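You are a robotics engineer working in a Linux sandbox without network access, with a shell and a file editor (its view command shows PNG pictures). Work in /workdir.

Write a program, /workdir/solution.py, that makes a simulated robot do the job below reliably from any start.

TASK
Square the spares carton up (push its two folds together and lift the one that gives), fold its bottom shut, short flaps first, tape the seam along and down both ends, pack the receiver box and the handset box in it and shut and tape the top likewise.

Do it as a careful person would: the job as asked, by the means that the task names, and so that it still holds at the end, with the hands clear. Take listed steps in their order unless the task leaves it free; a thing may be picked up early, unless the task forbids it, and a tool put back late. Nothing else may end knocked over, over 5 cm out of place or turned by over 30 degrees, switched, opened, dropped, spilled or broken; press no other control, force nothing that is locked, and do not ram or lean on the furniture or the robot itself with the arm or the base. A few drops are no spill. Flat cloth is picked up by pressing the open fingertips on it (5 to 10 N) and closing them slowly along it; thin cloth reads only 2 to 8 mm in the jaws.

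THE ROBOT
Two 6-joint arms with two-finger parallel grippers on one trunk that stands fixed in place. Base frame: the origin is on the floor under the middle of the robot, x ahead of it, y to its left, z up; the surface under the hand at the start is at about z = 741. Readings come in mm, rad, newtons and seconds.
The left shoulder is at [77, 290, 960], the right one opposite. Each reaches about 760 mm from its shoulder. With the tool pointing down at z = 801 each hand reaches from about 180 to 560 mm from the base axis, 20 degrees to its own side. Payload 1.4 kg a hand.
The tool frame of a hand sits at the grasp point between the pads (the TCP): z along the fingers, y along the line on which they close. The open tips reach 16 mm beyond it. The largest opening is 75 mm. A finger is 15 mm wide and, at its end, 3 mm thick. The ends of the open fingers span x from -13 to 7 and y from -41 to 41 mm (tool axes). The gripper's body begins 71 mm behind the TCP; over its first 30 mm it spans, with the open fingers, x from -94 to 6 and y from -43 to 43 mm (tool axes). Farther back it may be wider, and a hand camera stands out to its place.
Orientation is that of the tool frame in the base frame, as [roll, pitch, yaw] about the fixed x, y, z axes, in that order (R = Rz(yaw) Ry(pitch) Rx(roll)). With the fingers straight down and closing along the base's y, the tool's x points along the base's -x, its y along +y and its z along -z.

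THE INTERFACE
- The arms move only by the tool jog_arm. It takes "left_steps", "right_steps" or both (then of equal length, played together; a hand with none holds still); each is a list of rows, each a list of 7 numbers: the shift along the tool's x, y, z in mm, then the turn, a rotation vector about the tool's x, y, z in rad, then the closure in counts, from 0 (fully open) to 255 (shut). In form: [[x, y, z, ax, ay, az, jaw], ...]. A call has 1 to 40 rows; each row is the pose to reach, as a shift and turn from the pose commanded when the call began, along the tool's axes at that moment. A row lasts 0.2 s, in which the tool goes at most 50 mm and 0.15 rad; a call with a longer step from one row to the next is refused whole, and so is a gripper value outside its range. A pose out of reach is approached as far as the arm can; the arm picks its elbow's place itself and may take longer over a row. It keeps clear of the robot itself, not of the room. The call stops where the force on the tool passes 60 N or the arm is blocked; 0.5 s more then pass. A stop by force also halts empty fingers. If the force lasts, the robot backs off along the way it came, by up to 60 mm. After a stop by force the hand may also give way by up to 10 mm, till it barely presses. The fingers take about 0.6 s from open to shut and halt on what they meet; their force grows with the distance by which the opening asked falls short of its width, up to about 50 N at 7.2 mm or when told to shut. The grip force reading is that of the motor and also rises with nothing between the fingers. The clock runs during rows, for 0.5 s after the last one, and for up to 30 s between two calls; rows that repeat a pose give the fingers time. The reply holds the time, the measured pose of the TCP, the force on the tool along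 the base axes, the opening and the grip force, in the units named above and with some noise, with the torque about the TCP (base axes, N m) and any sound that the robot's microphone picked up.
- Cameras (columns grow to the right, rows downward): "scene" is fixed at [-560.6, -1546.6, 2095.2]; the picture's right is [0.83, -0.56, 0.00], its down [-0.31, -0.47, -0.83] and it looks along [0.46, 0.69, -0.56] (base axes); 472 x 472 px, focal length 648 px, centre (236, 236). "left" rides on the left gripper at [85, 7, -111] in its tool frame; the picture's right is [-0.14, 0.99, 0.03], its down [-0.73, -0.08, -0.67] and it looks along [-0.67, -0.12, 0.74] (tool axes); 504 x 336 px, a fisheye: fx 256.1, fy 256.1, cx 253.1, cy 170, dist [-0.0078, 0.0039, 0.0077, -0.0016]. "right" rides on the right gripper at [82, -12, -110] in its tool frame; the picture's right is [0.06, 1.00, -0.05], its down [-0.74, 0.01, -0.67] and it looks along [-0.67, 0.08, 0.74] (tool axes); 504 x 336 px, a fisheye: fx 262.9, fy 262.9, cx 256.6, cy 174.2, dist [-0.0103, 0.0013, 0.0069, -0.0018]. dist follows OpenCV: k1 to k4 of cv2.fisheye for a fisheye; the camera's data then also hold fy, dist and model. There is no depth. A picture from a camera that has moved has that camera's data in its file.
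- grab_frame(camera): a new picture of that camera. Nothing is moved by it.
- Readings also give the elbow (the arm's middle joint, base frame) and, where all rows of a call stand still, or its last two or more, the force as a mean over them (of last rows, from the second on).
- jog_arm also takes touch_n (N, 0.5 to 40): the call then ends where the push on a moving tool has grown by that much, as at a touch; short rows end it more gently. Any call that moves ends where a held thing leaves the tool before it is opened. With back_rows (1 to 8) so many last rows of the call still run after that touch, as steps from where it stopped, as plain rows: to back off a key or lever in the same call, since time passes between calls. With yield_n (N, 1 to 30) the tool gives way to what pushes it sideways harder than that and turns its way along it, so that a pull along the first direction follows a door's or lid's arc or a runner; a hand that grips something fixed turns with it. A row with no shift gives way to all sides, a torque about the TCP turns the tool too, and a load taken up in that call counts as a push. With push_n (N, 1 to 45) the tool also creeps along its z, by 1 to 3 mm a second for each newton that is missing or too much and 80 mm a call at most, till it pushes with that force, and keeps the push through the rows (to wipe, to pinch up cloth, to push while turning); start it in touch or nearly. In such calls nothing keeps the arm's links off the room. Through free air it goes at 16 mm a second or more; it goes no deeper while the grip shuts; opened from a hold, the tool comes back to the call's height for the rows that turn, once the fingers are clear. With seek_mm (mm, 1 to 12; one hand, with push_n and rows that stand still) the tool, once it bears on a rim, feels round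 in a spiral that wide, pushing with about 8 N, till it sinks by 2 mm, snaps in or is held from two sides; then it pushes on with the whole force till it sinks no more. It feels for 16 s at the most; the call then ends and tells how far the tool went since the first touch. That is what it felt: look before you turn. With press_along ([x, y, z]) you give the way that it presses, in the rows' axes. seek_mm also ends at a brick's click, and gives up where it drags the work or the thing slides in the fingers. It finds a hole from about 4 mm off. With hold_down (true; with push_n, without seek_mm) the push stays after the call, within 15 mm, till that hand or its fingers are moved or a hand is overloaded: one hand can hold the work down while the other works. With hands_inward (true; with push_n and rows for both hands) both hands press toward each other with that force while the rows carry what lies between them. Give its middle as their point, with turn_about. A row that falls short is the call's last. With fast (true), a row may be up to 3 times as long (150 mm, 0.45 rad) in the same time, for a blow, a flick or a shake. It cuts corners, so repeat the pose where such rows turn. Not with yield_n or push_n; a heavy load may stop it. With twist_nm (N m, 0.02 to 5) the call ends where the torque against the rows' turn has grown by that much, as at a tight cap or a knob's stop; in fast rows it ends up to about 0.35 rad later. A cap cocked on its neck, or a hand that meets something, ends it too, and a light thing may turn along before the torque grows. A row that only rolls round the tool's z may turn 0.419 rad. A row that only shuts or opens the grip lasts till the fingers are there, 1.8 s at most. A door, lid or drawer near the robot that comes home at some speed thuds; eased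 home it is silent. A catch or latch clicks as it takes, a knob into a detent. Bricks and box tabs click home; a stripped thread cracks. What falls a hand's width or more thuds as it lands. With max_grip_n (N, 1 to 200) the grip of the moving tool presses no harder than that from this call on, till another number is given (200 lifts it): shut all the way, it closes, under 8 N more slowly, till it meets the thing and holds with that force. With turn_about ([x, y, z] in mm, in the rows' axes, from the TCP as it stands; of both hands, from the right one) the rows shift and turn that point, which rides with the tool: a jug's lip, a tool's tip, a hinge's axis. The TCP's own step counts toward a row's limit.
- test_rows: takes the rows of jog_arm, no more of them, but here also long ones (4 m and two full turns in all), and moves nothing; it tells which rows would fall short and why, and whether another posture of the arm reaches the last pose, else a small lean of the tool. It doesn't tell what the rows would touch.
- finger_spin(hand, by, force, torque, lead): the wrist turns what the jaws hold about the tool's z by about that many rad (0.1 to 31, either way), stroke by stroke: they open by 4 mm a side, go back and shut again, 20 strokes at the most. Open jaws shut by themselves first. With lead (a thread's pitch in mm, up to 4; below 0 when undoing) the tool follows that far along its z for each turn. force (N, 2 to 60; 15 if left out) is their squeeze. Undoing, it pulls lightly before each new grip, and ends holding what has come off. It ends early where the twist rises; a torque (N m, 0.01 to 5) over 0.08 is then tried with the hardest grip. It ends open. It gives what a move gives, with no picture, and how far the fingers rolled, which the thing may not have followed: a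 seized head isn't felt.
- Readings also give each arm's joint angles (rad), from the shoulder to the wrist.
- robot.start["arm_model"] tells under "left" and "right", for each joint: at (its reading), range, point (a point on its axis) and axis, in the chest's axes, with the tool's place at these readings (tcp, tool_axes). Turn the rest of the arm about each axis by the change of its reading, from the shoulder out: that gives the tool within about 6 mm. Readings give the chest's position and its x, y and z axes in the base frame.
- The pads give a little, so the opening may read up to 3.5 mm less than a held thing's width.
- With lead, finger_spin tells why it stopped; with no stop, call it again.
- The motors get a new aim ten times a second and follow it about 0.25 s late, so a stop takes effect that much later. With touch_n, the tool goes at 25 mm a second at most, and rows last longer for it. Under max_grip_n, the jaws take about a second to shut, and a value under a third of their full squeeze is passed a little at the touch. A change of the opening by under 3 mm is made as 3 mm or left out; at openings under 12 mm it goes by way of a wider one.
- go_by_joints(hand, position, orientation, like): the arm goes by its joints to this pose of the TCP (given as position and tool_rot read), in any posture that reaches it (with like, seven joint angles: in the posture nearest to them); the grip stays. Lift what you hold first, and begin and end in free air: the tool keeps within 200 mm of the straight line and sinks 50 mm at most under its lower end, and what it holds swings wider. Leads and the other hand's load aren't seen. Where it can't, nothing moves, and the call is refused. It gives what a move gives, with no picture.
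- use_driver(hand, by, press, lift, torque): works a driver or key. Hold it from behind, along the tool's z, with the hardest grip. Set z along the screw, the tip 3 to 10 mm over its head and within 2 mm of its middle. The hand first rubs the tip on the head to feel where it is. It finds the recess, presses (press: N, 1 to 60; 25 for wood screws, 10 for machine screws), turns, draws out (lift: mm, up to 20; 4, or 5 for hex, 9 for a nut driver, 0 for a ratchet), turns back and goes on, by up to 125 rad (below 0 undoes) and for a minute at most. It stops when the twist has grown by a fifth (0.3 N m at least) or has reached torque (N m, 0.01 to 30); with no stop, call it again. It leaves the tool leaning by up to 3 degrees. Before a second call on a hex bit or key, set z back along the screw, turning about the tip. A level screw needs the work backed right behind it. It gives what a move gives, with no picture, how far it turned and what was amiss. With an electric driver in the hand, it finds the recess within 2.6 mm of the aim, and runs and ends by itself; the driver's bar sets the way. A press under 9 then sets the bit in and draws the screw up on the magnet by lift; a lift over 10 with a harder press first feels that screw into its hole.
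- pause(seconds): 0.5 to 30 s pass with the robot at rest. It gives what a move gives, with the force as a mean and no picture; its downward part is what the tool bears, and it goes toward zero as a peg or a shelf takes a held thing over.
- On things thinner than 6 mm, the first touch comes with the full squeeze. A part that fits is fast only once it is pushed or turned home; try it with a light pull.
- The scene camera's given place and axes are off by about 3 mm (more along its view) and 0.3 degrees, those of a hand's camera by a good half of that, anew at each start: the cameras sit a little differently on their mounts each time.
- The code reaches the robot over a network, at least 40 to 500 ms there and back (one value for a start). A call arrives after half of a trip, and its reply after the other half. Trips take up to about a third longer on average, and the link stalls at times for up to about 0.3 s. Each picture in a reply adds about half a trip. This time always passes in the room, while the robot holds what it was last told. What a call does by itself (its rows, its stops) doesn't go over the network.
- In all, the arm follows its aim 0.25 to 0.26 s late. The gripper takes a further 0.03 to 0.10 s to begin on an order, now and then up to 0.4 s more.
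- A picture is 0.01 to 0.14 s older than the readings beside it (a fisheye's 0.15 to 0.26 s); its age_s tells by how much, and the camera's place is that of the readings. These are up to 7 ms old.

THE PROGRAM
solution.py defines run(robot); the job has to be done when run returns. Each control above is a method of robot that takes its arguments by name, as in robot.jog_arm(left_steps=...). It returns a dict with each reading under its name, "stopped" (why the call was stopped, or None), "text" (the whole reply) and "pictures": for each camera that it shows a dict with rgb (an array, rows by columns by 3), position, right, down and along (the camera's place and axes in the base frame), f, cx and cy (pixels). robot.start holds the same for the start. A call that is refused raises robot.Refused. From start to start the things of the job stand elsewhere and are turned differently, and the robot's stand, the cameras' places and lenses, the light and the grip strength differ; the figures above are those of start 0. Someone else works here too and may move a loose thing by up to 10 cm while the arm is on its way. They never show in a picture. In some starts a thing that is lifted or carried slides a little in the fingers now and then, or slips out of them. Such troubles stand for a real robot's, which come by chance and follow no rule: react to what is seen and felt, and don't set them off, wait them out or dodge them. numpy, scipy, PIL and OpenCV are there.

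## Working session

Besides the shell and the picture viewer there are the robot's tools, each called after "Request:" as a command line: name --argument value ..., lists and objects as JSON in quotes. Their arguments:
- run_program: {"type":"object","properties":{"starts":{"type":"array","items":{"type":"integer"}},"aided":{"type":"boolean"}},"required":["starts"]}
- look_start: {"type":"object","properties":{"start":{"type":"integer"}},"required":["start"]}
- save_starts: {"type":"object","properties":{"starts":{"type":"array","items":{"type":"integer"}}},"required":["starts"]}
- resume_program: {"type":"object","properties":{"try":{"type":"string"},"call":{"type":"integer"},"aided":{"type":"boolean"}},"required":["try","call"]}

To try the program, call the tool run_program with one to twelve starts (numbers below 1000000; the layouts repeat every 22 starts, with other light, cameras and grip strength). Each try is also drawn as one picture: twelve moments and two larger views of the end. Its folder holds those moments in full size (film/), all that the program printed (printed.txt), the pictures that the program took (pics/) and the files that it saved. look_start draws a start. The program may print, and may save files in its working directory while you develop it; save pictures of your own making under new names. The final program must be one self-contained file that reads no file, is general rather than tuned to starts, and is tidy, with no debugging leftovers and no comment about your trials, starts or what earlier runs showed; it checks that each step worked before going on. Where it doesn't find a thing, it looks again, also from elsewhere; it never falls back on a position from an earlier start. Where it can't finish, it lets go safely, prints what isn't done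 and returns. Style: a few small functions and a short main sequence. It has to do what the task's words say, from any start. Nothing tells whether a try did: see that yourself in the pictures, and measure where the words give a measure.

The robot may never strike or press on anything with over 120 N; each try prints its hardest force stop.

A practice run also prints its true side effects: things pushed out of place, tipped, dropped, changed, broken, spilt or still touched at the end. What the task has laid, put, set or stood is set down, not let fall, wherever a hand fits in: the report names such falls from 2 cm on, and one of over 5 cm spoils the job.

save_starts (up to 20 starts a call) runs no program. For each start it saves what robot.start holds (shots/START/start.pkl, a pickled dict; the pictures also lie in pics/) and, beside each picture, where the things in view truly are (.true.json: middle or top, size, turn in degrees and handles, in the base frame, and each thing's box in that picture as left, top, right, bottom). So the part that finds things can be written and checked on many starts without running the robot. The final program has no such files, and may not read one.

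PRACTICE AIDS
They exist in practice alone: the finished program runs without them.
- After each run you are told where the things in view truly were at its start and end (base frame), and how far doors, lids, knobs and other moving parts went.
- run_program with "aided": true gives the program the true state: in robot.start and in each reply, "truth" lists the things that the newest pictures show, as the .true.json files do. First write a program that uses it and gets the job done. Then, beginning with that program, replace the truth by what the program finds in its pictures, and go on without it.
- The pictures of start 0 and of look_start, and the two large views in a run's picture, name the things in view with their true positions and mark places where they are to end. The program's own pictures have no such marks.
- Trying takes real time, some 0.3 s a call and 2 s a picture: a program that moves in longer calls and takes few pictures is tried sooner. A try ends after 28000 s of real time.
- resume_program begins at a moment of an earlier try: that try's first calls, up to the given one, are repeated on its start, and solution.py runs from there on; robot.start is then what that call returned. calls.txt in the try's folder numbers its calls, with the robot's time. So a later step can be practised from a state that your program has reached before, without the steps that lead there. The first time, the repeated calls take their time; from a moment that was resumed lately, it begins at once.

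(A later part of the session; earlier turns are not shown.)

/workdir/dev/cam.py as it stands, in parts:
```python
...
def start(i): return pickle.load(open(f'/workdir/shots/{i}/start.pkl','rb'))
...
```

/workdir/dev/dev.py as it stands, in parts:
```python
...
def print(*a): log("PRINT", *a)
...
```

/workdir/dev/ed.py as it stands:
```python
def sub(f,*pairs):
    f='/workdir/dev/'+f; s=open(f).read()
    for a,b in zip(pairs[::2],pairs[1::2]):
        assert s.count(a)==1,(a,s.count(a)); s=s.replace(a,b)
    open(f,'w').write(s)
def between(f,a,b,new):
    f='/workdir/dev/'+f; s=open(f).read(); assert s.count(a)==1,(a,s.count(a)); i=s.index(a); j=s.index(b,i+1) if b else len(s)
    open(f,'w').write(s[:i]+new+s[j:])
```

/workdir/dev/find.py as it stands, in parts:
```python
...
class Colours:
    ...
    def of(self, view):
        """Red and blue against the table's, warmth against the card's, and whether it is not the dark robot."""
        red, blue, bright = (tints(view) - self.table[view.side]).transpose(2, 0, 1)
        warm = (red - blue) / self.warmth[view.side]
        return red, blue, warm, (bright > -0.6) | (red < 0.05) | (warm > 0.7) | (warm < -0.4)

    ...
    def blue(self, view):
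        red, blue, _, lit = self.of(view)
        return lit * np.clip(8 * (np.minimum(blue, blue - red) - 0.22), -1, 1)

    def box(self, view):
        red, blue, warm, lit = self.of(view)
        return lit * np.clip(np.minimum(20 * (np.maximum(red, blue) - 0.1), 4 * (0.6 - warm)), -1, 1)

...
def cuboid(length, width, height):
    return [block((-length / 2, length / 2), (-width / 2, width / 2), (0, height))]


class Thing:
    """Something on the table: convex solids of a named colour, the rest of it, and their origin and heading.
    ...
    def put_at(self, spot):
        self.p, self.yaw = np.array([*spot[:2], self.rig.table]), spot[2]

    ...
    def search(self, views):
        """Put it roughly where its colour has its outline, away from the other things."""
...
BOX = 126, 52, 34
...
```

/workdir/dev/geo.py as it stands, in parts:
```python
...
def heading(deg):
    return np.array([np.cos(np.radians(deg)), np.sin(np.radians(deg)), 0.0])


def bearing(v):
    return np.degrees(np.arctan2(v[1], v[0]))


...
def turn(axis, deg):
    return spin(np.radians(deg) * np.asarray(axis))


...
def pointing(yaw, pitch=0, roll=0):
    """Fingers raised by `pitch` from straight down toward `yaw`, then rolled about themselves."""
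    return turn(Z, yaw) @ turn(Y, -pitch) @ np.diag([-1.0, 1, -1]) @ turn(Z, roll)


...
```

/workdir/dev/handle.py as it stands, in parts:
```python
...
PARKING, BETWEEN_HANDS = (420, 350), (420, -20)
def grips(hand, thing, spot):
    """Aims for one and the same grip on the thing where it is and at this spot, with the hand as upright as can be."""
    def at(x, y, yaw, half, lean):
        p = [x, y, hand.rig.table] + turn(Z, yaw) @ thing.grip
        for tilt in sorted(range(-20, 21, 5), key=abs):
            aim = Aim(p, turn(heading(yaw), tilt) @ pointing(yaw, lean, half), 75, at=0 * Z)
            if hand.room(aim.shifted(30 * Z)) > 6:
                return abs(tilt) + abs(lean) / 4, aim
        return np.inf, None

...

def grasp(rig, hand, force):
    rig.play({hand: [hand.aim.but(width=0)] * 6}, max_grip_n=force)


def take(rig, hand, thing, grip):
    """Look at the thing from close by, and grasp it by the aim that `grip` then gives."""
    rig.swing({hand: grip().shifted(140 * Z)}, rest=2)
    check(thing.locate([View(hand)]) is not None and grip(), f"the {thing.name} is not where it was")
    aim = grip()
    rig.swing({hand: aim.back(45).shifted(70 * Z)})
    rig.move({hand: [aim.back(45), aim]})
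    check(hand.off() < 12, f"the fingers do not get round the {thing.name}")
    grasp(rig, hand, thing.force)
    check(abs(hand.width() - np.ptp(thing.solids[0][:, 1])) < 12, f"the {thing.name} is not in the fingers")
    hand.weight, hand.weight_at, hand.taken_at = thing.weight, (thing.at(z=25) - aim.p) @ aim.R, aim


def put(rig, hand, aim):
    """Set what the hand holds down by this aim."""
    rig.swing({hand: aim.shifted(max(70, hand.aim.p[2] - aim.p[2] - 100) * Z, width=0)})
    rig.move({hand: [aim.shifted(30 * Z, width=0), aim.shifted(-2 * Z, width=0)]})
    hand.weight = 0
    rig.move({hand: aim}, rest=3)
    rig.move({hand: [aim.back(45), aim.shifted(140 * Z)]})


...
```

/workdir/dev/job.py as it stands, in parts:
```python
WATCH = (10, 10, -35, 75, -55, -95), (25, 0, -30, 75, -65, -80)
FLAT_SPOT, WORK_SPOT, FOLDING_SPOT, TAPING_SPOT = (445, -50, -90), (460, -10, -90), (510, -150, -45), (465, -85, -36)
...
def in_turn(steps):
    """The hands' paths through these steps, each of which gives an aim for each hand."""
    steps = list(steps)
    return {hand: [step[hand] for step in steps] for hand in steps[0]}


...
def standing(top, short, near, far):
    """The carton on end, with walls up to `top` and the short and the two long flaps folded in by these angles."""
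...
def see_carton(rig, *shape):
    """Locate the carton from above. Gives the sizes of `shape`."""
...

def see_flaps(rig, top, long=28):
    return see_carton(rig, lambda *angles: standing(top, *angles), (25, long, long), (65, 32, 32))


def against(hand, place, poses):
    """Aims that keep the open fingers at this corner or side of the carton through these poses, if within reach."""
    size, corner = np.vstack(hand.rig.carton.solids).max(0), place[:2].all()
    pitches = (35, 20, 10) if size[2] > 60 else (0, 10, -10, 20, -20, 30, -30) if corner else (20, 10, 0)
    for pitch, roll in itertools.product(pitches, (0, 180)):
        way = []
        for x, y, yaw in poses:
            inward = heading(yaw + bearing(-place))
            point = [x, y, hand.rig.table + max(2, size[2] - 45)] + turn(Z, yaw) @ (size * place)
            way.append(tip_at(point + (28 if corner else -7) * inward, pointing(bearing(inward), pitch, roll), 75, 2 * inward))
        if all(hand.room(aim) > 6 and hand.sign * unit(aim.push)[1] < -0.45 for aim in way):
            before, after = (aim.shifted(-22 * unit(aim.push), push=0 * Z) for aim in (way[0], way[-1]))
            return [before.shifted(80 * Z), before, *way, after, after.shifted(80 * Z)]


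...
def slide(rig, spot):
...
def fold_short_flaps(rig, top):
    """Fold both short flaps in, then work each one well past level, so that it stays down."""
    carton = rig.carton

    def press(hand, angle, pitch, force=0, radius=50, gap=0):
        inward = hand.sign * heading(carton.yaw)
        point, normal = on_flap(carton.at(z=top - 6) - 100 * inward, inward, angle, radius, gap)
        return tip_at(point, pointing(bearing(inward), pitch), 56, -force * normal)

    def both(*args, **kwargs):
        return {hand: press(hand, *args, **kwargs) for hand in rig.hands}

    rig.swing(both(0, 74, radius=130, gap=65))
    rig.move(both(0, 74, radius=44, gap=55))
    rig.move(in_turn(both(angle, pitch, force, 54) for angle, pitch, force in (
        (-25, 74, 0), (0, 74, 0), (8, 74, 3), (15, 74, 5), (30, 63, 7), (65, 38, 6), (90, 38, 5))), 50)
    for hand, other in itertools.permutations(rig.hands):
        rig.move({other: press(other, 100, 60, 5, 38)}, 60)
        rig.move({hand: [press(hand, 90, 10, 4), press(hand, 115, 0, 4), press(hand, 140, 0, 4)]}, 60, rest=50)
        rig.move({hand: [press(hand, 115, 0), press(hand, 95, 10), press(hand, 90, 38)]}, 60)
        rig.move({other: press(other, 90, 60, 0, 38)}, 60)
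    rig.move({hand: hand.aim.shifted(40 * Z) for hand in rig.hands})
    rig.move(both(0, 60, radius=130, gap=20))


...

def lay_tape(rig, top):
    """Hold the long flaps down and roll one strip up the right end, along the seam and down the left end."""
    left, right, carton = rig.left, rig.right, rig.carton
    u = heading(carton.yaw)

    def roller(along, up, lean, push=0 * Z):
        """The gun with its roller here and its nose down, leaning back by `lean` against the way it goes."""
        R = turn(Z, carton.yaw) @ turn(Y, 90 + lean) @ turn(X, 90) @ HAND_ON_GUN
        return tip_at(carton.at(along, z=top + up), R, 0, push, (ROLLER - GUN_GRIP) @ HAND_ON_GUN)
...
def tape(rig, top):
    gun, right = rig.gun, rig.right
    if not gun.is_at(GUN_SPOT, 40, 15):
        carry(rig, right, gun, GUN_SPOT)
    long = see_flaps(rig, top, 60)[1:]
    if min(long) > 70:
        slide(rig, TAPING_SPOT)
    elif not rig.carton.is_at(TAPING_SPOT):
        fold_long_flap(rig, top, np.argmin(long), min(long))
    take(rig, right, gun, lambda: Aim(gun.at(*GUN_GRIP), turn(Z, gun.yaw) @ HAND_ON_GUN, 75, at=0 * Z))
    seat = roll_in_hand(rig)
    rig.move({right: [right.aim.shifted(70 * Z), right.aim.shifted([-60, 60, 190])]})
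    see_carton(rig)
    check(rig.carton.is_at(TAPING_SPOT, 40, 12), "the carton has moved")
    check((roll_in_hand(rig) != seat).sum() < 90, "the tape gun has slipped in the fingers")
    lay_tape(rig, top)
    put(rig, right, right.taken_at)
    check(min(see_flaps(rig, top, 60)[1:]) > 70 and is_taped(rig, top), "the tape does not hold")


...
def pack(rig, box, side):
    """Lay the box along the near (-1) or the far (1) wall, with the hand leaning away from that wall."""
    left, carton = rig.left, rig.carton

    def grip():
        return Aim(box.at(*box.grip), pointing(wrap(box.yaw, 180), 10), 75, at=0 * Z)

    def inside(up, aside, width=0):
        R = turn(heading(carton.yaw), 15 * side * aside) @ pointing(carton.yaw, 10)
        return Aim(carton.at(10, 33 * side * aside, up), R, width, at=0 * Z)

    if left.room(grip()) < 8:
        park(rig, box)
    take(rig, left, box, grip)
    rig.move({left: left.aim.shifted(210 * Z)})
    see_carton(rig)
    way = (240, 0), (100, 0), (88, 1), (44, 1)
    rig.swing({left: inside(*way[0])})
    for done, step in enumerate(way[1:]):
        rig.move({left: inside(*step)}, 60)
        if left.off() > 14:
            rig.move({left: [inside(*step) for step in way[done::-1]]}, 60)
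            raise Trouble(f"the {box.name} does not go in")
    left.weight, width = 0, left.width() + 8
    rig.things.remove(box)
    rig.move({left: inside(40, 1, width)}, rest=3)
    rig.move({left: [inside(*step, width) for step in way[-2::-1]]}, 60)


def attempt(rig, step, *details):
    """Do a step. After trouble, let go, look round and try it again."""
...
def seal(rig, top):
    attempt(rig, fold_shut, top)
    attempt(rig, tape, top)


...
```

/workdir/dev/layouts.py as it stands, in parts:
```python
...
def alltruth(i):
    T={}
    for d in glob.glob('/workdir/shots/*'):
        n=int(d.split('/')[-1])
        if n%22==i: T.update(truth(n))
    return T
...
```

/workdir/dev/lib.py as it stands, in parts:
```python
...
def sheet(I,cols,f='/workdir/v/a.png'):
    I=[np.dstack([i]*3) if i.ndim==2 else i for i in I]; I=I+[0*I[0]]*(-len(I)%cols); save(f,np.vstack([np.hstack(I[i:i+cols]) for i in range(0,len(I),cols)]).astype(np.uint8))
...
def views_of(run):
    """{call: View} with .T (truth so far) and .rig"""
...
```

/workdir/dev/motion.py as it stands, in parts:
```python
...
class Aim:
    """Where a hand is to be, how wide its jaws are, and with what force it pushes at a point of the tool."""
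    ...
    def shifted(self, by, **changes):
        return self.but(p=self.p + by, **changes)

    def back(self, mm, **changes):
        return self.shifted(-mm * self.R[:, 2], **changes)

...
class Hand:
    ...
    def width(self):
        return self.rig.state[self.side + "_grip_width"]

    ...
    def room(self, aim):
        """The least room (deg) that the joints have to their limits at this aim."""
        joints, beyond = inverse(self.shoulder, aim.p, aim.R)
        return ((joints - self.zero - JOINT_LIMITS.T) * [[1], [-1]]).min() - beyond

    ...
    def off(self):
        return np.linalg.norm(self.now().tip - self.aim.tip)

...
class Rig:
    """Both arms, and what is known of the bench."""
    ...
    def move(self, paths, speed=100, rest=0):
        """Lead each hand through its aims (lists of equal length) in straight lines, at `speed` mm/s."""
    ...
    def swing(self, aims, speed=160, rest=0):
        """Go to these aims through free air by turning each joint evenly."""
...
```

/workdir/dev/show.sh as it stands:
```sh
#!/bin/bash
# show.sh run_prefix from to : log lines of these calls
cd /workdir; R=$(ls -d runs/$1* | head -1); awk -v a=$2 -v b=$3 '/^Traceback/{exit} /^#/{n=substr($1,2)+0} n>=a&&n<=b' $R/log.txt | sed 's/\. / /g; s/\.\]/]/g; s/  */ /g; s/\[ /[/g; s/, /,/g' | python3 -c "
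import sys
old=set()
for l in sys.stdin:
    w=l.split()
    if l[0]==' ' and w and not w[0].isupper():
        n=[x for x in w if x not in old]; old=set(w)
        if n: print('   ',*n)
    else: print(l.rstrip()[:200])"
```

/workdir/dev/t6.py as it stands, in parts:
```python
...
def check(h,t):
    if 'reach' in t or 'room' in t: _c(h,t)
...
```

```bash
cd /workdir; dev/show.sh 082_start19 188 191; dev/show.sh 082_start3 50 52 | cut -c1-150; dev/show.sh 082_start6 62 67; dev/show.sh 082_start6 120 128; dev/show.sh 082_start6 188 193; dev/show.sh 082_start2 160 175; dev/show.sh 082_start13 67 71; python3 - <<'E'
import cv2,glob,numpy as np
def last(r,n): return cv2.imread([f for f in sorted(glob.glob(f'runs/{r}/fit_*.png')) if int(f[-7:-4])<=n][-1])
a=[last('082_start19',192),last('082_start3',53),last('082_start6',66),last('082_start6',125)]
cv2.imwrite('v/a.png',np.vstack([np.hstack(a[:2]),np.hstack(a[2:])]))
E
```

```text
#188 see_carton 469 L [446 187 1279] e [3 -1 0] w0 R [446 -197 1279] e [-2 -1 2] w0
 SEEN carton [468 -91.7] -36.7 err [2.5 -6.7] -2.0 clarity 0.88
 SIZES [87.6 51.5 46.7]
#191 take 478 R [474 -606 908] e [0 2 1] w75
    bB=46 spa[419,-145,862]y-37t90 rec[427,353,758]y-1t0 han[438,437,755]y180t0 blu[484,-551,770]y54t0
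 SEEN tape gun [488 -554.9] 55.6 err [4 -3.9] 1.6 clarity 0.45
PRINT Trying again: the tape gun is not where it was.
WHERE tape:take(rig,right,gun,lambda: Aim(gun.at(*GUN_GRIP),turn(Z,take:check(thing.locate([View(hand)]) is not None and grip(),f"t
#51 carry 96 R [298 -352 1051] e [-1 2 0] w0
#52 take 99 L [614 1 912] e [1 -1 -1] w75
 SEEN handset box [613.9 1.3] 141.9 err [0.9 -3.7] -2.1 clarity 0.00
PRINT Trying again: the handset box is not where it was.
WHERE park:carry(rig,rig.left,box,free_spot(rig,box,PARKING)) carry:take(rig,hand,thing,lambda: grips(hand,thing,spot)[0]) take:check(thing.locate([Vi
#63 carry 131 L [313 394 1051] e [-2 1 2] w13
#64 take 136 R [613 -35 903] e [0 1 4] w75
 SEEN receiver box [612.3 -16.7] 72.5 err [0.3 16.3] -1.5 clarity 0.67
#66 take 138 R [604 -44 868] e [1 -1 -2] w75
#67 take 140 R [612 -17 763] e [8 0 24] w75 f [1 2 -5]
    spa[492,-257,735]y-92t0 rec[592,31,752]y75t0 han[463,345,749]y2t0
PRINT Trying again: the fingers do not get round the receiver box.
WHERE park:carry(rig,rig.right,box,free_spot(rig,box,BETWEEN_HANDS carry:take(rig,hand,thing,lambda: grips(hand,thing,spot)[0]) take:check(hand.off() < 12,f"the fingers do not get round the {t
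#121 carry 225 R [314 -343 1050] e [-2 -2 0] w0
#122 take 230 L [597 31 903] e [1 -1 -2] w75
 SEEN receiver box [590.7 37 ] 73.1 err [-1.3 6 ] -1.9 clarity 0.74
#124 take 233 L [588 61 871] e [-2 2 -11] w75 f [-1 1 2]
#125 take 235 L [591 37 763] e [2 -1 2] w75
#126 take 238 L [591 37 763] e [2 -1 2] w62
    spa[492,-257,735]y-92t0 rec[596,30,753]y75t1 han[463,345,749]y2t0
#127 carry 240 L [591 37 833] e [4 -3 -16] w41 f [-3 3 5] TEXT stopped in row 3 (left hand): the held thing left the tool; the commanded pose is now the measured one
    rec[598,29,752]y75t0
#128 anchor 240
PRINT Trying again: a move was stopped.
WHERE park:carry(rig,rig.left,box,free_spot(rig,box,PARKING)) carry:rig.move({hand: hand.aim.shifted(70 * Z)})
#189 take 347 L [557 41 874] e [-1 0 1] w75
#190 take 349 L [572 52 763] e [3 -1 2] w75
#191 take 352 L [572 52 763] e [2 -1 0] w62
    spa[492,-257,735]y-92t0 rec[575,45,753]y74t2 han[463,345,749]y2t0
#192 carry 353 L [572 52 833] e [5 -3 -31] w51 f [-6 2 9] TEXT stopped in row 3 (left hand): the held thing left the tool; the commanded pose is now the measured one
    rec[578,44,752]y74t0
#193 anchor 354
PRINT Trying again: a move was stopped.
WHERE park:carry(rig,rig.left,box,free_spot(rig,box,PARKING)) carry:rig.move({hand: hand.aim.shifted(70 * Z)})
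#160 see_carton 388 L [442 180 1277] e [-4 -1 3] w0 R [443 -201 1279] e [-1 -1 2] w0
    lB=55 lW=87 rB=95 spa[420,-25,856]y-78t90 rec[432,435,753]y179t0 han[425,354,750]y-1t0
 SEEN carton [493.4 -16.1] -76.9 err [2.4 -2.6] 0.7 clarity 0.85
 SIZES [64.1 5.2 -3.9]
#163 fold_long_fl 398 L [387 124 1016] e [0 0 1] w36
    rW=87
#164 fold_long_fl 400 L [403 56 956] e [0 0 1] w36
#165 fold_long_fl 402 L [403 56 956] e [2 -2 4] w3
    spa[422,-24,857]y-78t90
#166 fold_long_fl 405 L [395 -137 956] e [0 2 2] w3
    spa[450,-190,856]y-46t89
#167 fold_long_fl 407 L [395 -137 956] e [1 0 5] w3 f [1 -2 -11]
    spa[450,-191,857]y-45t89
#168 fold_long_fl 410 L [411 -120 951] e [13 8 9] w4 f [-2 -5 -11]
    bT=19 fB=10 lB=56 lW=93 rW=93 spa[474,-175,858]y-45t92
#169 fold_long_fl 412 L [425 -106 936] e [25 7 36] w13 f [-4 -4 -13]
    bT=16 lT=-9 spa[486,-171,875]y-49t100
PRINT Trying again: the long flap does not fold.
WHERE fold_shut:fold_long_flap(rig,top,side,0) fold_long_flap:check(left.off() < 18,"the long flap does not fold")
    spa[486,-170,875]y-49t101
#171 let_go 415 L [450 -99 972] e [4 3 1] w20
    bT=7 fB=2 lB=55 spa[484,-169,891]y-52t107
#172 let_go 417 L [433 -75 1003] e [-1 0 -2] w20
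    bT=6 spa[443,-160,882]y-59t102
#173 let_go 418 R [442 -202 1281] e [-1 0 1] w20
#174 let_go 419 R [426 -224 1294] e [-3 1 3] w20
#175 look_round 424 L [368 146 1000] e [-2 0 1] w0 R [367 -167 1002] e [1 0 1] w0
    lB=54 lW=88 rB=94 rW=88 spa[612,-22,880]y-66t180
#67 take 151 L [517 -39 773] e [1 0 1] w75
#68 take 155 L [517 -39 773] e [2 0 0] w56
    spa[424,-281,746]y24t0 rec[522,-41,761]y68t0 han[419,337,758]y1t0 blu[443,-619,773]y30t0
#69 carry 156 L [517 -39 843] e [4 -2 7] w56
    rec[525,-43,838]y68t1
#70 put 161 L [570 320 843] e [1 -45 4] w31 f [-1 3 -1] TEXT stopped in row 13 (left hand): the held thing left the tool; the commanded pose is now the measured one
    rec[570,233,761]y22t0
#71 anchor 162
PRINT Trying again: a move was stopped.
WHERE park:carry(rig,rig.left,box,free_spot(rig,box,PARKING)) carry:put(rig,hand,grips(hand,thing,spot)[1] or hand.taken_at) put:rig.swing({hand: aim.shifted(max(70,hand.aim.p[2] - aim.p[2 swing:self.
```

View /workdir/v/a.png

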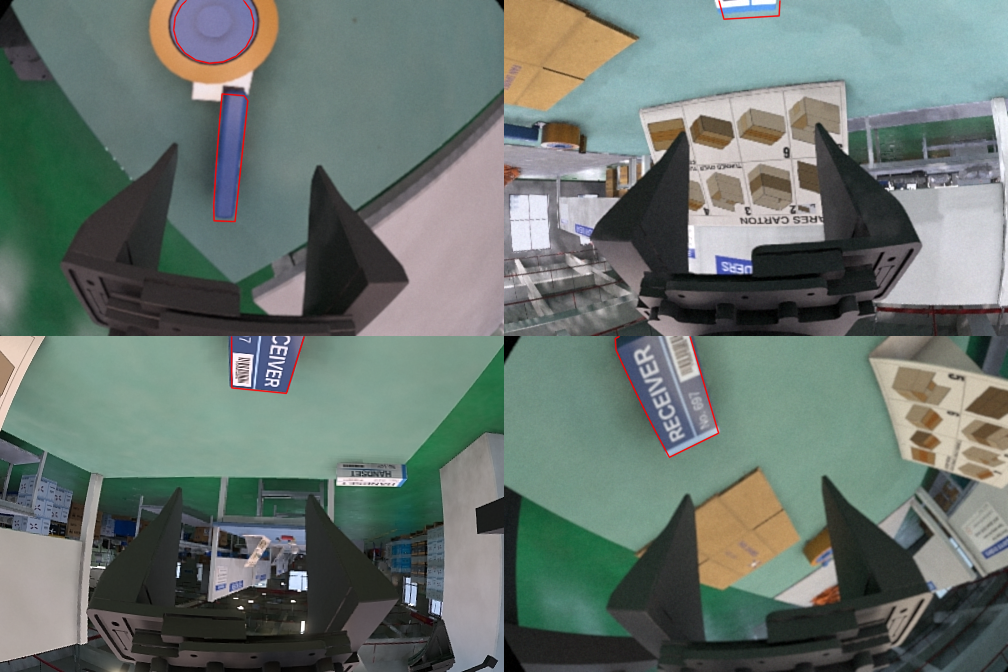

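```bash
cd /workdir; dev/show.sh 082_start2 137 159 | cut -c1-170; grep -h clarity runs/082*/log.txt | python3 -c "
import sys,collections,numpy as np
D=collections.defaultdict(list)
for l in sys.stdin: D[l.split()[1]].append(float(l.split()[-1]))
for k,v in D.items(): print(k,sorted(v)[:16],np.median(v))"
```

```text
#137 roll_over 301 L [467 124 898] e [0 0 1] w0 R [467 -144 898] e [1 0 1] w0 f [-2 -1 -1]
    lW=80 rW=80 rec[432,435,753]y179t0 han[425,354,750]y-1t0 blu[479,-549,764]y54t0
#138 roll_over 303 L [467 174 978] e [1 2 4] w0 f [3 -2 0] R [467 -194 978] e [2 0 -1] w0
#139 see_carton 307 L [442 180 1277] e [-3 1 1] w0 R [443 -201 1279] e [-1 -1 1] w0
    spa[419,-13,856]y-77t90
 SEEN carton [494.6 -14.4] -75.5 err [3.6 -6.4] 1.4 clarity 0.68
 SIZES [1]
== shutting and taping the bottom
#142 see_carton 309 L [442 180 1277] e [-3 1 1] w0 R [443 -201 1279] e [-1 -1 1] w0
 SEEN carton [494 -13.5] -75.2 err [3 -5.5] 1.7 clarity 0.67
 SIZES [-0.7 9.1 -0.8]
#145 fold_short_f 320 L [451 150 1030] e [-1 0 -1] w56 R [537 -177 1030] e [0 0 1] w56
    rW=80
#146 fold_short_f 322 L [453 140 944] e [0 0 0] w56 R [535 -167 944] e [-1 1 3] w56
#147 fold_short_f 330 L [482 31 904] e [-3 9 18] w56 f [3 -5 -12] R [506 -58 904] e [7 -12 22] w56 f [0 4 -11]
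    bB=-4 bT=3 fB=-6 lB=70 lW=85 rB=65 rW=85 spa[421,-24,856]y-77t90
#148 fold_short_f 332 R [510 -73 898] e [2 2 27] w56 f [1 1 -11]
    bB=-5 lB=71 rB=67
#149 fold_short_f 341 L [477 49 865] e [3 -10 53] w56 f [1 6 -18]
    bB=-4 fB=-8 lB=75 lW=86 rB=68 rW=86
#150 fold_short_f 347 L [477 49 865] e [3 -11 51] w56 f [1 6 -18]
    lB=77 rB=69
#151 fold_short_f 351 L [481 35 904] e [-2 1 15] w56 f [2 -2 -5]
    lW=87 rB=76 rW=87 spa[421,-24,856]y-78t90
#152 fold_short_f 353 R [510 -73 904] e [1 0 15] w56 f [0 1 -4]
#153 fold_short_f 355 L [478 46 898] e [7 2 20] w56 f [2 -4 -11]
    lB=78
#154 fold_short_f 364 R [511 -76 865] e [0 -9 -6] w56
    lB=92 rB=158 spa[421,-25,856]y-78t90
#155 fold_short_f 372 R [511 -76 865] e [0 -9 -6] w56
#156 fold_short_f 376 R [507 -62 904] e [0 1 2] w56
    lB=94 rB=95
#157 fold_short_f 378 L [478 46 904] e [4 0 11] w56 f [1 -2 -3]
    lB=83
#158 fold_short_f 380 L [478 46 944] e [-1 2 -1] w56 R [507 -62 944] e [1 -1 -4] w56
    lB=55 spa[420,-25,856]y-78t90
#159 fold_short_f 381 L [462 106 1030] e [0 1 -1] w56 R [526 -133 1030] e [-1 -2 -5] w56
carton [0.31, 0.35, 0.42, 0.43, 0.67, 0.68, 0.71, 0.77, 0.78, 0.79, 0.79, 0.79, 0.79, 0.8, 0.8, 0.8] 0.85
tape [0.41, 0.44, 0.45, 0.51, 0.55, 0.64, 0.65, 0.67, 0.67, 0.68, 0.68, 0.72, 0.72, 0.73, 0.73, 0.73] 0.745
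box [0.71, 0.75, 0.79, 0.79, 0.8, 0.81, 0.81, 0.81, 0.86, 0.86, 0.86, 0.86, 0.87, 0.87, 0.88, 0.88] 0.88
handset [0.0, 0.0, 0.0, 0.66, 0.67, 0.76, 0.77, 0.77, 0.78, 0.79, 0.8, 0.8, 0.8, 0.8, 0.81, 0.82] 0.815
receiver [0.06, 0.38, 0.61, 0.62, 0.65, 0.67, 0.71, 0.72, 0.74, 0.75, 0.76, 0.77, 0.78, 0.79, 0.79, 0.79] 0.79
```

```bash
cd /workdir; dev/show.sh 082_start2 122 137 | cut -c1-170; for r in runs/082* runs/079*; do echo $r $(awk '/^#.*fold_short/{exit} /lW=/{match($0,/lW=[0-9]*/); w=substr($0,RSTART,RLENGTH)} /^#.*roll_over/&&!s{s=1; print "before",w} /spa\[/{match($0,/spa\[[^ ]*/); p=substr($0,RSTART,30)} END{print "after",w,p}' $r/log.txt); done
```

```text
#122 push_folds 263 L [485 242 752] e [0 -1 3] w0 R [467 77 855] e [5 16 15] w69 f [-1 -2 -9]
    lW=135 rec[432,435,753]y179t0 han[425,354,750]y-1t0
#123 push_folds 267 R [469 97 838] e [6 1 29] w69 f [0 4 -13]
#124 push_folds 271 R [458 -3 881] e [6 15 28] w70 f [0 0 -5]
    lW=96
#125 push_folds 273 L [486 252 887] e [-1 0 -2] w0 R [454 -43 941] e [-1 2 -1] w70
    lW=86
#126 see_carton 277 L [442 180 1277] e [0 0 2] w0 R [443 -201 1279] e [-2 -1 3] w0
 SEEN carton [464.9 29.9] -96.8 err [5.9 36.9] 1.0 clarity 0.89
 SIZES [85.4]
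#129 see_carton 280 L [442 180 1277] e [0 0 2] w0 R [443 -201 1279] e [-2 -1 3] w0
 SEEN carton [464.8 30.1] -97.0 err [5.8 37.1] 0.7 clarity 0.71
 SIZES [0]
#132 roll_over 285 L [443 218 943] e [-3 0 0] w0 R [399 -147 943] e [1 -1 -1] w0
    lW=86 rW=86 blu[479,-549,764]y54t0
#133 roll_over 287 L [437 168 813] e [-1 0 1] w0 R [405 -98 813] e [1 0 0] w0
#134 roll_over 288 L [434 139 813] e [0 1 -1] w0 R [408 -68 813] e [2 -2 2] w0
#135 roll_over 297 L [462 101 915] e [0 0 0] w0 f [-3 -5 -2] R [458 -107 915] e [1 -1 0] w0 f [0 6 0]
    blu[479,-549,764]y54t0
#136 roll_over 299 L [467 94 898] e [1 1 11] w0 f [-1 -6 -2] R [467 -114 898] e [-2 1 8] w0 f [0 6 -2]
    fT=6 lW=83 rW=83
#137 roll_over 301 L [467 124 898] e [0 0 1] w0 R [467 -144 898] e [1 0 1] w0 f [-2 -1 -1]
    lW=80 rW=80
runs/082_start13 before lW=91 after lW=91 spa[393, -8, 865]y-90t90 rec[5
runs/082_start14 before lW=91 after lW=86 spa[375, 2, 854]y-88t90 rec[44
runs/082_start18 before lW=91 after lW=91 spa[392, -13, 856]y-88t90 rec[
runs/082_start19 before lW=91 after lW=91 spa[392, -9, 862]y-91t90 rec[4
runs/082_start2 before lW=86 after lW=80 spa[419, -13, 856]y-77t90 rec[
runs/082_start3 after spa[496, -247, 746]y-101t0 rec
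runs/082_start5 before lW=91 after lW=86 spa[394, -10, 859]y-87t90 rec[
runs/082_start6 after spa[492, -257, 735]y-92t0 rec[
runs/079_start0 before lW=91 after lW=81 spa[393, 3, 862]y-90t90 rec[42
runs/079_start13 before lW=91 after lW=84 spa[392, -3, 865]y-89t90 rec[5
runs/079_start14 before lW=91 after lW=82 spa[381, 6, 854]y-89t90 rec[44
runs/079_start18 before lW=91 after lW=84 spa[391, -4, 856]y-89t90 rec[4
runs/079_start2 after
runs/079_start6 after spa[492, -257, 735]y-92t0 rec[
```

```bash
cd /workdir; for r in runs/082_start{13,14,18,19,5} runs/079_start{0,13,14,18}; do echo $r $(grep -A1 -E "^#.*fold_short" $r/log.txt | grep -v '^--' | awk '/^#/{n++} n==3&&/^#/{print $0} n>=3&&n<=4&&/lW=/{match($0,/lW=[0-9]*/); print substr($0,RSTART,RLENGTH)}' | sed 's/ [LR] \[[^]]*\]//g; s/w56//g; s/fold_short_f//'); done
grep -hE "^#.*fold_long.* f \[" runs/082_start{13,14,18,19,5}/log.txt runs/079*/log.txt | python3 -c "
import sys,re,numpy as np
E=np.array([re.search(r' e \[([^\]]*)\]',l).group(1).split() for l in sys.stdin],float); print(len(E),np.sort(np.linalg.norm(E,axis=1))[-12:].round())"
cd dev; python3 - <<'E'
exec(open('lib.py').read())
I=[]
for r,n in (('082_start19',192),):
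    V=views_of(r); v=V[n]; C=v.rig.colours
    red,blue,warm,lit=C.of(v)
    for p in ((212,40),(230,150),(228,200),(330,100),(60,220),(440,280)): print(p,[round(float(a[p[1],p[0]]),2) for a in (red,blue,warm,lit)])
    I+=[(C.blue(v)+1)*127,(C.box(v)+1)*127]
sheet(I,2)
E
```

```text
runs/082_start13 #223 539 e [-3 4 -9] f [ 0 0 -3] e [-1 -1 -7] f [ 0 0 -3]
runs/082_start14 #130 284 e [-1 2 -7] f [ 0 0 -3] e [-2 -2 -9] f [-1 -1 -2] lW=89 lW=89
runs/082_start18 #142 300 e [-3 2 -9] f [ 0 1 -3] e [-3 -2 -7] f [ 0 0 -3]
runs/082_start19 #142 306 e [-4 2 -9] f [ 0 1 -3] e [-2 -3 -8] f [-1 0 -3]
runs/082_start5 #143 301 e [-2 2 -8] f [ 0 0 -3] e [-3 -4 -8] f [-1 0 -3] lW=88 lW=88
runs/079_start0 #146 332 e [-4 2 -8] f [ 0 1 -3] e [-2 -4 -8] f [ 0 0 -3] lW=88 lW=88
runs/079_start13 #201 461 e [-1 4 -9] f [ 0 0 -3] e [-3 -3 -8] f [ 0 0 -3] lW=89 lW=89
runs/079_start14 #131 293 e [-1 4 -6] f [ 0 0 -4] e [-2 -4 -7] f [-1 0 -3] lW=88 lW=88
runs/079_start18 #136 289 e [-3 3 -7] w57 f [ 0 0 -3] e [-1 -3 -9] f [ 0 0 -3] lW=89 lW=89
173 [ 7.  7.  8.  8.  8.  8.  9.  9.  9.  9. 10. 10.]
(212, 40) [0.22, 0.3, -0.12, 1.0]
(230, 150) [0.06, 0.47, -0.58, 1.0]
(228, 200) [0.08, 0.48, -0.56, 1.0]
(330, 100) [0.02, 0.01, 0.02, 1.0]
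(60, 220) [-0.86, -0.44, -0.59, 1.0]
(440, 280) [0.27, 0.05, 0.32, 1.0]
```

View /workdir/v/a.png

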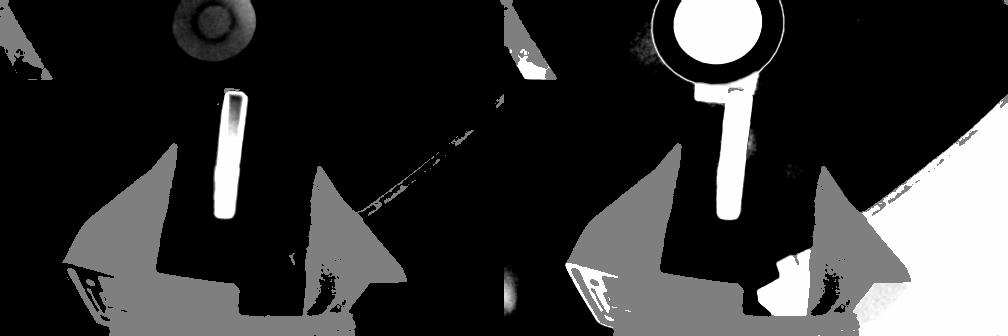

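```bash
cd /workdir/dev; python3 - <<'E'
from ed import *
sub('find.py','8 * (np.minimum(blue, blue - red) - 0.22)','8 * np.minimum(blue - 0.2, blue - red - 0.08)')
E
cat t4.py; grep -B2 -E "clarity 0\.[0-5]" ../runs/082_start{13,6,5,14,18}/log.txt | grep -E "SEEN.*clarity 0\.[0-5]|#" | cut -c9-150
```

```text
"""find_things offline on surveyed runs; errors after removing the frame's rigid offset"""
exec(open('/workdir/dev/lib.py').read())
from multiprocessing import Pool
def f(s):
  global survey
  views,T,rig=surveyed(s); survey=lambda r:views; rig.things=[]
  t0=time.time(); find_things(rig); o=[s,'t',round(time.time()-t0),'dz',round(rig.table-T['handset box']['foot_top_z'][0],1)]
  t=T['spares carton']; T['c']=dict(centre=t['centre']+70*heading(t['yaw']),yaw=t['yaw'])
  N=('c','blue tape gun','receiver box','handset box'); th=[rig.carton,rig.gun,*rig.boxes]
  a=np.array([t.p[0]+1j*t.p[1] for t in th]); b=np.array([T[n]['centre'][0]+1j*T[n]['centre'][1] for n in N]); a-=a.mean(); b-=b.mean(); r=np.angle((a*b.conj()).sum()); e=a-b*np.exp(1j*r)
  for t,n,e in zip(th,N,e):
    o+=['|',n[:3],np.round([e.real,e.imag]),round(wrap(t.yaw-np.degrees(r)-T[n]['yaw'],180 if 'box' in n else 360),1),round(t.clarity,2),(np.ptp(t.solids[0],axis=0)-T[n]['size']).round() if 'box' in n else '']
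  print(*o)
Pool(2).map(f,sys.argv[1:])
082_start13/log.txt:   SEEN receiver box [517.5 -39.3] 68.2 err [ -52.5 -272.3] 46.2 clarity 0.06
082_start6/log.txt-#118 look_round 218 L [304. 392. 988.] e [-2  1 -1] w0 R [ 305. -341.  987.] e [-4 -1  0] w0
082_start6/log.txt:   SEEN receiver box [612.3 -16.7] 72.5 err [ 20.3 -47.7] -2.5 clarity 0.38
082_start5/log.txt-#192 take 470 R [ 471. -608.  901.] e [-2 -1  2] w75
082_start5/log.txt:   SEEN tape gun [ 492.3 -558.6] 55.0 err [3.3 0.4] 0.0 clarity 0.55
082_start5/log.txt-#360 take 972 R [ 478. -609.  901.] e [-2 -1  2] w75
082_start5/log.txt:   SEEN tape gun [ 500. -565.] 56.2 err [ 6. -0.] -0.8 clarity 0.51
```

```bash
cd /workdir; dev/show.sh 082_start14 257 293 | cut -c1-130 | grep -v -E "see_carton|SEEN" | sed 's/blu\[.*//'; dev/show.sh 082_start5 262 305 | grep -E "^#.*pack.* f " | cut -c1-100
```

```text
#259 spread_short 695 L [464 62 946] e [1 0 1] w51 R [465 -78 946] e [-1 0 -5] w51
    lW=87 rB=92 rW=87 spa[532,-4,785]y-93t90 rec[445,444,751]y-2t0 han[445,358,748]y176t0
#260 spread_short 700 L [464 132 851] e [1 6 1] w51 f [0 2 -4] R [466 -148 851] e [4 -3 0] w51 f [0 -3 -3]
    lT=-73 rT=-73 spa[531,-5,785]y-94t90 
#261 spread_short 702 L [464 102 946] e [-2 1 -2] w51 R [465 -118 946] e [-1 0 -1] w51
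    lT=-36 rT=-36
 SIZES [-38.6 33 2.4]
#265 take 719 L [421 438 902] e [-1 1 -2] w75
    lW=87
#267 take 722 L [412 439 876] e [-1 1 -3] w75
#268 take 724 L [420 439 762] e [-1 -1 -1] w75
#269 take 727 L [420 439 762] e [-1 0 -1] w56
    rec[445,443,751]y-2t0
#270 pack 730 L [420 439 972] e [-1 0 2] w56
    rec[443,442,964]y-2t1
    rec[442,442,964]y-2t0
#273 pack 737 L [464 -18 972] e [2 -1 6] w56
    rB=92 rW=87 rec[455,-17,968]y-94t9
#274 pack 740 L [464 -18 832] e [1 -2 4] w56
    rec[463,-15,827]y-94t1
#275 pack 742 L [431 -18 820] e [1 -1 7] w56 f [0 0 -2]
    spa[527,-5,785]y-94t90 rec[424,-12,818]y-94t13
#276 pack 744 L [431 -18 776] e [4 -3 9] w56 f [-1 1 -2]
    rec[427,-13,777]y-94t14
#277 pack 745 L [431 -18 772] e [4 -2 3] w64 TEXT the left forearm leant on something,up to 7 N
    spa[528,-6,785]y-95t90 rec[424,-12,762]y-93t6
#278 pack 750 L [464 -18 972] e [4 -1 3] w64
    spa[523,-4,785]y-94t90 rec[420,-10,759]y-93t0
#279 take 755 L [426 352 902] e [-1 2 -1] w73
#281 take 757 L [417 352 876] e [-1 1 -2] w73
#282 take 759 L [425 352 762] e [-6 1 -2] w73
#283 take 762 L [425 352 762] e [-3 1 -2] w52
    han[445,359,748]y177t0
#284 pack 765 L [425 352 972] e [0 1 2] w52
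    han[445,359,961]y177t0
    han[445,359,961]y177t1
#287 pack 772 L [456 -16 972] e [-2 -2 7] w52
    rW=87 han[451,-17,968]y85t9
#288 pack 775 L [456 -16 832] e [0 -1 4] w52
    han[455,-13,825]y85t1
#289 pack 777 L [489 -17 820] e [0 -1 3] w52
    spa[525,-4,785]y-95t90 rec[421,-10,759]y-94t0 han[491,-17,812]y86t16
#290 pack 779 L [489 -17 776] e [3 -2 9] w52 f [0 0 -2]
    lT=-35 spa[528,-5,785]y-95t90 rec[424,-11,759]y-94t0 han[495,-19,775]y85t17
#291 pack 780 L [489 -17 772] e [2 -2 11] w60 f [1 0 -3]
    spa[531,-5,785]y-95t90 rec[426,-11,759]y-93t0 han[499,-19,756]y86t0
#292 pack 786 L [456 -16 972] e [-1 1 3] w60
== shutting and taping the top
 SIZES [-38.6 39.2 -0 ]
#287 pack 736 L [470 -19 835] e [1 -1 8] w57 f [0 0 -2]
#288 pack 738 L [437 -19 823] e [0 0 7] w57 f [0 0 -2]
#289 pack 739 L [437 -19 779] e [4 -3 9] w57 f [0 0 -3]
```

```bash
cd /workdir; grep -n "def blue" -A2 dev/find.py | tail -1; for r in runs/082_start{13,14,18,5} runs/079_start{0,13}; do grep SIZES $r/log.txt | python3 -c "
import sys,re
print(*[','.join('%.0f'%float(x) for x in v) for l in sys.stdin for v in [re.findall(r'-?[\d.]+',l)] if len(v)==3 and float(v[0])<95])"; done
```

```text
49-        return lit * np.clip(8 * np.minimum(blue - 0.2, blue - red - 0.08), -1, 1)
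1,7,-2 62,6,-1 85,54,-3 86,59,50 87,56,50 90,85,86 1,44,1 -36,42,-0 -36,24,0 69,2,2 84,49,-1 86,46,49 85,47,51 86,84,84
2,5,-1 52,3,1 84,48,-2 85,48,48 85,49,49 90,92,92 1,43,2 -39,33,2 -39,39,-0 79,-0,1 89,50,-3 89,48,54 87,50,52 89,85,88
2,6,-1 58,4,-0 82,58,-1 89,60,50 84,62,48 90,86,87 1,44,1 -37,47,2 -37,53,-1 75,1,0 87,48,-2 88,52,50 86,92,50 90,84,83
1,8,-4 50,6,-3 87,56,-3 84,59,46 83,59,44 84,75,86 -1,24,-0 -40,35,0 -40,12,-2 84,4,-2 86,49,-3 85,48,53 89,48,54 85,82,83
2,8,-1 53,5,-2 82,50,-0 86,48,46 86,50,47 90,87,89 -0,37,-1 -36,31,-0 -37,6,-0 69,4,0 89,48,-3 90,48,55 86,47,57 86,80,92
2,7,-1 48,6,-2 85,50,-1 88,49,46 88,49,46 87,57,52 90,86,86 1,21,-0 -40,15,0 -40,6,1 82,2,0 88,47,-1 88,46,55 90,47,55 33,80,86
```

```bash
cd /workdir/dev; python3 - <<'E'
from ed import *
sub('handle.py','sorted(range(-20, 21, 5), key=abs)','(0, 5, -5, 10, -10)','''    rig.swing({hand: grip().shifted(140 * Z)}, rest=2)
''','''    aim = grip()
    rig.swing({hand: aim.shifted(aim.R @ [40, 0, -120] + 25 * Z)}, rest=2)
''','aim.back(45).shifted(70 * Z)','aim.back(90).shifted(25 * Z)',
'''    rig.move({hand: [aim.back(45), aim.shifted(140 * Z)]})''','''    rig.move({hand: [aim.back(45), looking_at(aim)]}, rest=2)''')
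sub('handle.py','''    aim = grip()
    rig.swing({hand: aim.shifted(aim.R @ [40, 0, -120] + 25 * Z)}, rest=2)
''','''    rig.swing({hand: looking_at(grip())}, rest=2)
''','''def grasp(''','''def looking_at(grip):
    return grip.shifted(grip.R @ [40, 0, -120] + 25 * Z)


def grasp(''')
sub('job.py','''def see_flaps(rig, top, long=28):
    return see_carton(rig, lambda *angles: standing(top, *angles), (25, long, long), (65, 32, 32))''','''def see_flaps(rig, top, near=0, far=0, spread=10):
    return see_carton(rig, lambda *angles: standing(top, *angles), (25, near, far), (65, spread, spread))''',
'''    size, corner = np.vstack(hand.rig.carton.solids).max(0), place[:2].all()
''','''    size = np.vstack([solid for solid in hand.rig.carton.solids if solid[:, 2].min() < 1]).max(0)
    corner = place[:2].all()
''',
'pointing(bearing(inward), pitch), 56, -force * normal)','pointing(bearing(inward) + 2, pitch), 56, -force * normal)')
between('job.py','''    rig.swing(both(0, 74, radius=130''','def lay_tape','''    def overfold(hand, other):
        rig.move({other: press(other, 100, 60, 5, 38)}, 60)
        rig.move({hand: [press(hand, 90, 10, 4), press(hand, 115, 0, 4), press(hand, 140, 0, 4)]}, 60)
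        gave = hand.off() < 28
        rig.move({hand: hand.aim}, rest=48 * gave)
        rig.move({hand: [press(hand, 115, 0), press(hand, 95, 10), press(hand, 90, 38)]}, 60)
        rig.move({other: press(other, 90, 60, 0, 38)}, 60)
        return gave

    rig.swing(both(0, 74, radius=130, gap=65))
    rig.move(both(0, 74, radius=44, gap=55))
    rig.move(in_turn(both(angle, pitch, force, 54) for angle, pitch, force in (
        (-25, 74, 0), (0, 74, 0), (8, 74, 3), (15, 74, 5), (30, 63, 7), (65, 38, 6), (90, 38, 5))), 50)
    to_do = list(itertools.permutations(rig.hands))
    for _ in range(3):
        to_do = [hands for hands in to_do if not overfold(*hands)]
    rig.move({hand: hand.aim.shifted(40 * Z) for hand in rig.hands})
    rig.move(both(0, 60, radius=130, gap=20))
    check(not to_do, "the short flaps stick")


def fold_long_flap(rig, top, side):
    """Pinch the near (0) or far (1) flap at its left end and roll it in. Leaves the carton at the taping spot."""
    left, carton = rig.left, rig.carton

    def pinch(angle, width=0, back=0, force=0):
        inward = heading(carton.yaw + 90 - 180 * side)
        M = turn(np.cross(Z, inward), angle)
        return Aim(carton.at(-91 - back, z=top - 4) - 72 * inward + M @ (54 * Z), M @ pointing(carton.yaw, 70),
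                   width, -force * Z, 0 * Z)

    def gives(angle):
        rig.move({left: pinch(angle, force=10)}, 80)
        return left.off() < 15

    rig.swing({left: pinch(0, 36, 70).shifted(60 * Z)})
    rig.move({left: [pinch(0, 36, 55), pinch(0, 36)]})
    grasp(rig, left, 200)
    check(1.5 < left.width() < 7, "the long flap is not in the fingers")
    carton.put_at(FOLDING_SPOT)
    rig.move({left: pinch(0)})
    folded = all(map(gives, (0, 26, 52, 78)))
    rig.move({left: left.aim}, rest=39 * folded)
    angle = 45 * folded
    rig.move({left: pinch(angle)})
    carton.put_at(TAPING_SPOT if folded else WORK_SPOT)
    rig.move({left: [pinch(angle), pinch(angle, 24)]}, rest=2)
    rig.move({left: [pinch(angle, 24, 55), pinch(angle, 24, 55).shifted(90 * Z)]})
    check(folded, "the long flap sticks")


def fold_three_flaps(rig, top):
    see_flaps(rig, top)
    fold_short_flaps(rig, top)
    check(see_flaps(rig, top)[0] > 20, "the short flaps do not stay down")
    fold_long_flap(rig, top, 0)


def fold_last_flap(rig, top):
    see_flaps(rig, top, 45)
    fold_long_flap(rig, top, 1)


''')
between('job.py','''    long = see_flaps(rig, top, 60)[1:]''','''    take(rig, right, gun, lambda''','''    see_flaps(rig, top, 62, 62, 28)
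    slide(rig, TAPING_SPOT)
''')
sub('job.py','''    check(min(see_flaps(rig, top, 60)[1:]) > 70 and is_taped''','''    check(see_flaps(rig, top, 62, 62, 28)[2] > 70 and is_taped''','''    attempt(rig, fold_shut, top)
    attempt(rig, tape, top)''','''    for step in (fold_three_flaps, fold_last_flap, tape):
        attempt(rig, step, top)''','(88, 1), (44, 1)','(88, 1), (39, 1)','if left.off() > 14:','if left.off() > 19:','inside(40, 1, width)','inside(39, 1, width)')
E
cat > t10.py <<'E'
"""reach of boxes moved by up to 100 mm"""
exec(open('/workdir/dev/lib.py').read())
from cam import start; from layouts import alltruth
class Fake: start=start(18)
rig=Rig(Fake()); rig.table=738; rig.gun=None; b=Thing(rig,'b','box',cuboid(*BOX)); g=np.random.default_rng(0); n=[0,0,0]
for s in range(22):
  for name in ('receiver box','handset box'):
    t=alltruth(s)[name]
    for k in range(4):
        b.put_at((*(t['centre']+(k>0)*g.uniform(40,100)*heading(g.uniform(0,360)))[:2],t['yaw']))
        i=0 if all(grips(rig.left,b,(*PARKING,0))) else 1 if all(grips(rig.right,b,(*BETWEEN_HANDS,0))) else 2; n[i]+=1
        if i==2 or i and not k: print(s,k,i,b.p.round(),b.yaw)
print(n)
E
python3 t10.py; python3 t4.py 082_start19 082_start5 082_start3 082_start2
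```

```text
3 1 2 [664.  22. 738.] 144.0
5 0 2 [663.  89. 738.] -134.0
5 1 2 [757.  70. 738.] -134.0
5 2 2 [690.  58. 738.] -134.0
5 3 2 [758.  63. 738.] -134.0
6 0 1 [612. -33. 738.] 74.0
6 3 2 [690. -74. 738.] 74.0
9 3 2 [684. 134. 738.] 53.0
14 2 2 [657.  48. 738.] -160.0
14 3 2 [707.  91. 738.] -160.0
17 1 2 [745.  81. 738.] 177.0
17 3 2 [753.  75. 738.] 177.0
19 1 2 [713. 272. 738.] 143.0
[161, 3, 12]
082_start19 t 25 dz 0.6 | c [-0. -1.] 0.0 0.83  | blu [ 0. -1.] 0.5 0.81  | rec [1. 1.] 0.1 0.87 [-2. -3. -0.] | han [-1.  1.] -1.1 0.89 [-1. -2. -3.]
082_start5 t 25 dz -3.1 | c [-0. -1.] 0.3 0.79  | blu [ 0. -3.] 0.0 0.79  | rec [-1.  2.] -0.6 0.91 [-1. -1.  3.] | han [0. 2.] -0.6 0.71 [ 2.  4. -1.]
082_start3 t 25 dz -1.8 | c [-1. -0.] 0.6 0.85  | blu [ 1. -3.] 0.2 0.79  | rec [0. 3.] -0.6 0.86 [-0. -3. -0.] | han [-0.  1.] -0.5 0.88 [ 1.  1. -0.]multiprocessing.pool.RemoteTraceback: 
"""
Traceback (most recent call last):
  File "/workdir/dev/t4.py", line 8, in f
    t=T['spares carton']; T['c']=dict(centre=t['centre']+70*heading(t['yaw']),yaw=t['yaw'])
      ~^^^^^^^^^^^^^^^^^
KeyError: 'spares carton'
"""

The above exception was the direct cause of the following exception:

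Traceback (most recent call last):
  File "/workdir/dev/t4.py", line 14, in <module>
    Pool(2).map(f,sys.argv[1:])
    ~~~~~~~~~~~^^^^^^^^^^^^^^^^
KeyError: 'spares carton'
```

```bash
cd /workdir/dev; python3 - <<'E'
exec(open('lib.py').read())
from cam import start
class Fake: start=start(18)
rig=Rig(Fake()); h=rig.left
for x,y,yaw in ((663,89,-134),(612,-33,74),(591,37,73),(684,134,53),(657,48,-160)):
  o=[]
  for skew in (0,8,15):
    for off in (0,15):
      o.append((skew,off,min([(abs(t),abs(l)) for t in range(-30,31,2) for l in range(-50,51,10) for half in (0,180) for s in (skew,-skew) for f in (off,-off) if h.room(Aim([x,y,768]+f*heading(yaw),turn(heading(yaw+s),t)@pointing(yaw+s,l,half),75))>4] or [None])))
  print(x,y,yaw,o)
E
```

```text
663 89 -134 [(0, 0, (14, 50)), (0, 15, (14, 50)), (8, 0, (8, 50)), (8, 15, (8, 50)), (15, 0, (4, 50)), (15, 15, (2, 50))]
612 -33 74 [(0, 0, (24, 30)), (0, 15, (24, 10)), (8, 0, (18, 50)), (8, 15, (18, 50)), (15, 0, (12, 50)), (15, 15, (12, 50))]
591 37 73 [(0, 0, (14, 0)), (0, 15, (14, 0)), (8, 0, (8, 40)), (8, 15, (8, 40)), (15, 0, (2, 40)), (15, 15, (0, 50))]
684 134 53 [(0, 0, (18, 50)), (0, 15, (18, 50)), (8, 0, (12, 50)), (8, 15, (12, 50)), (15, 0, (8, 50)), (15, 15, (6, 50))]
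657 48 -160 [(0, 0, (0, 50)), (0, 15, (0, 50)), (8, 0, (0, 50)), (8, 15, (0, 50)), (15, 0, (0, 50)), (15, 15, (0, 40))]
```

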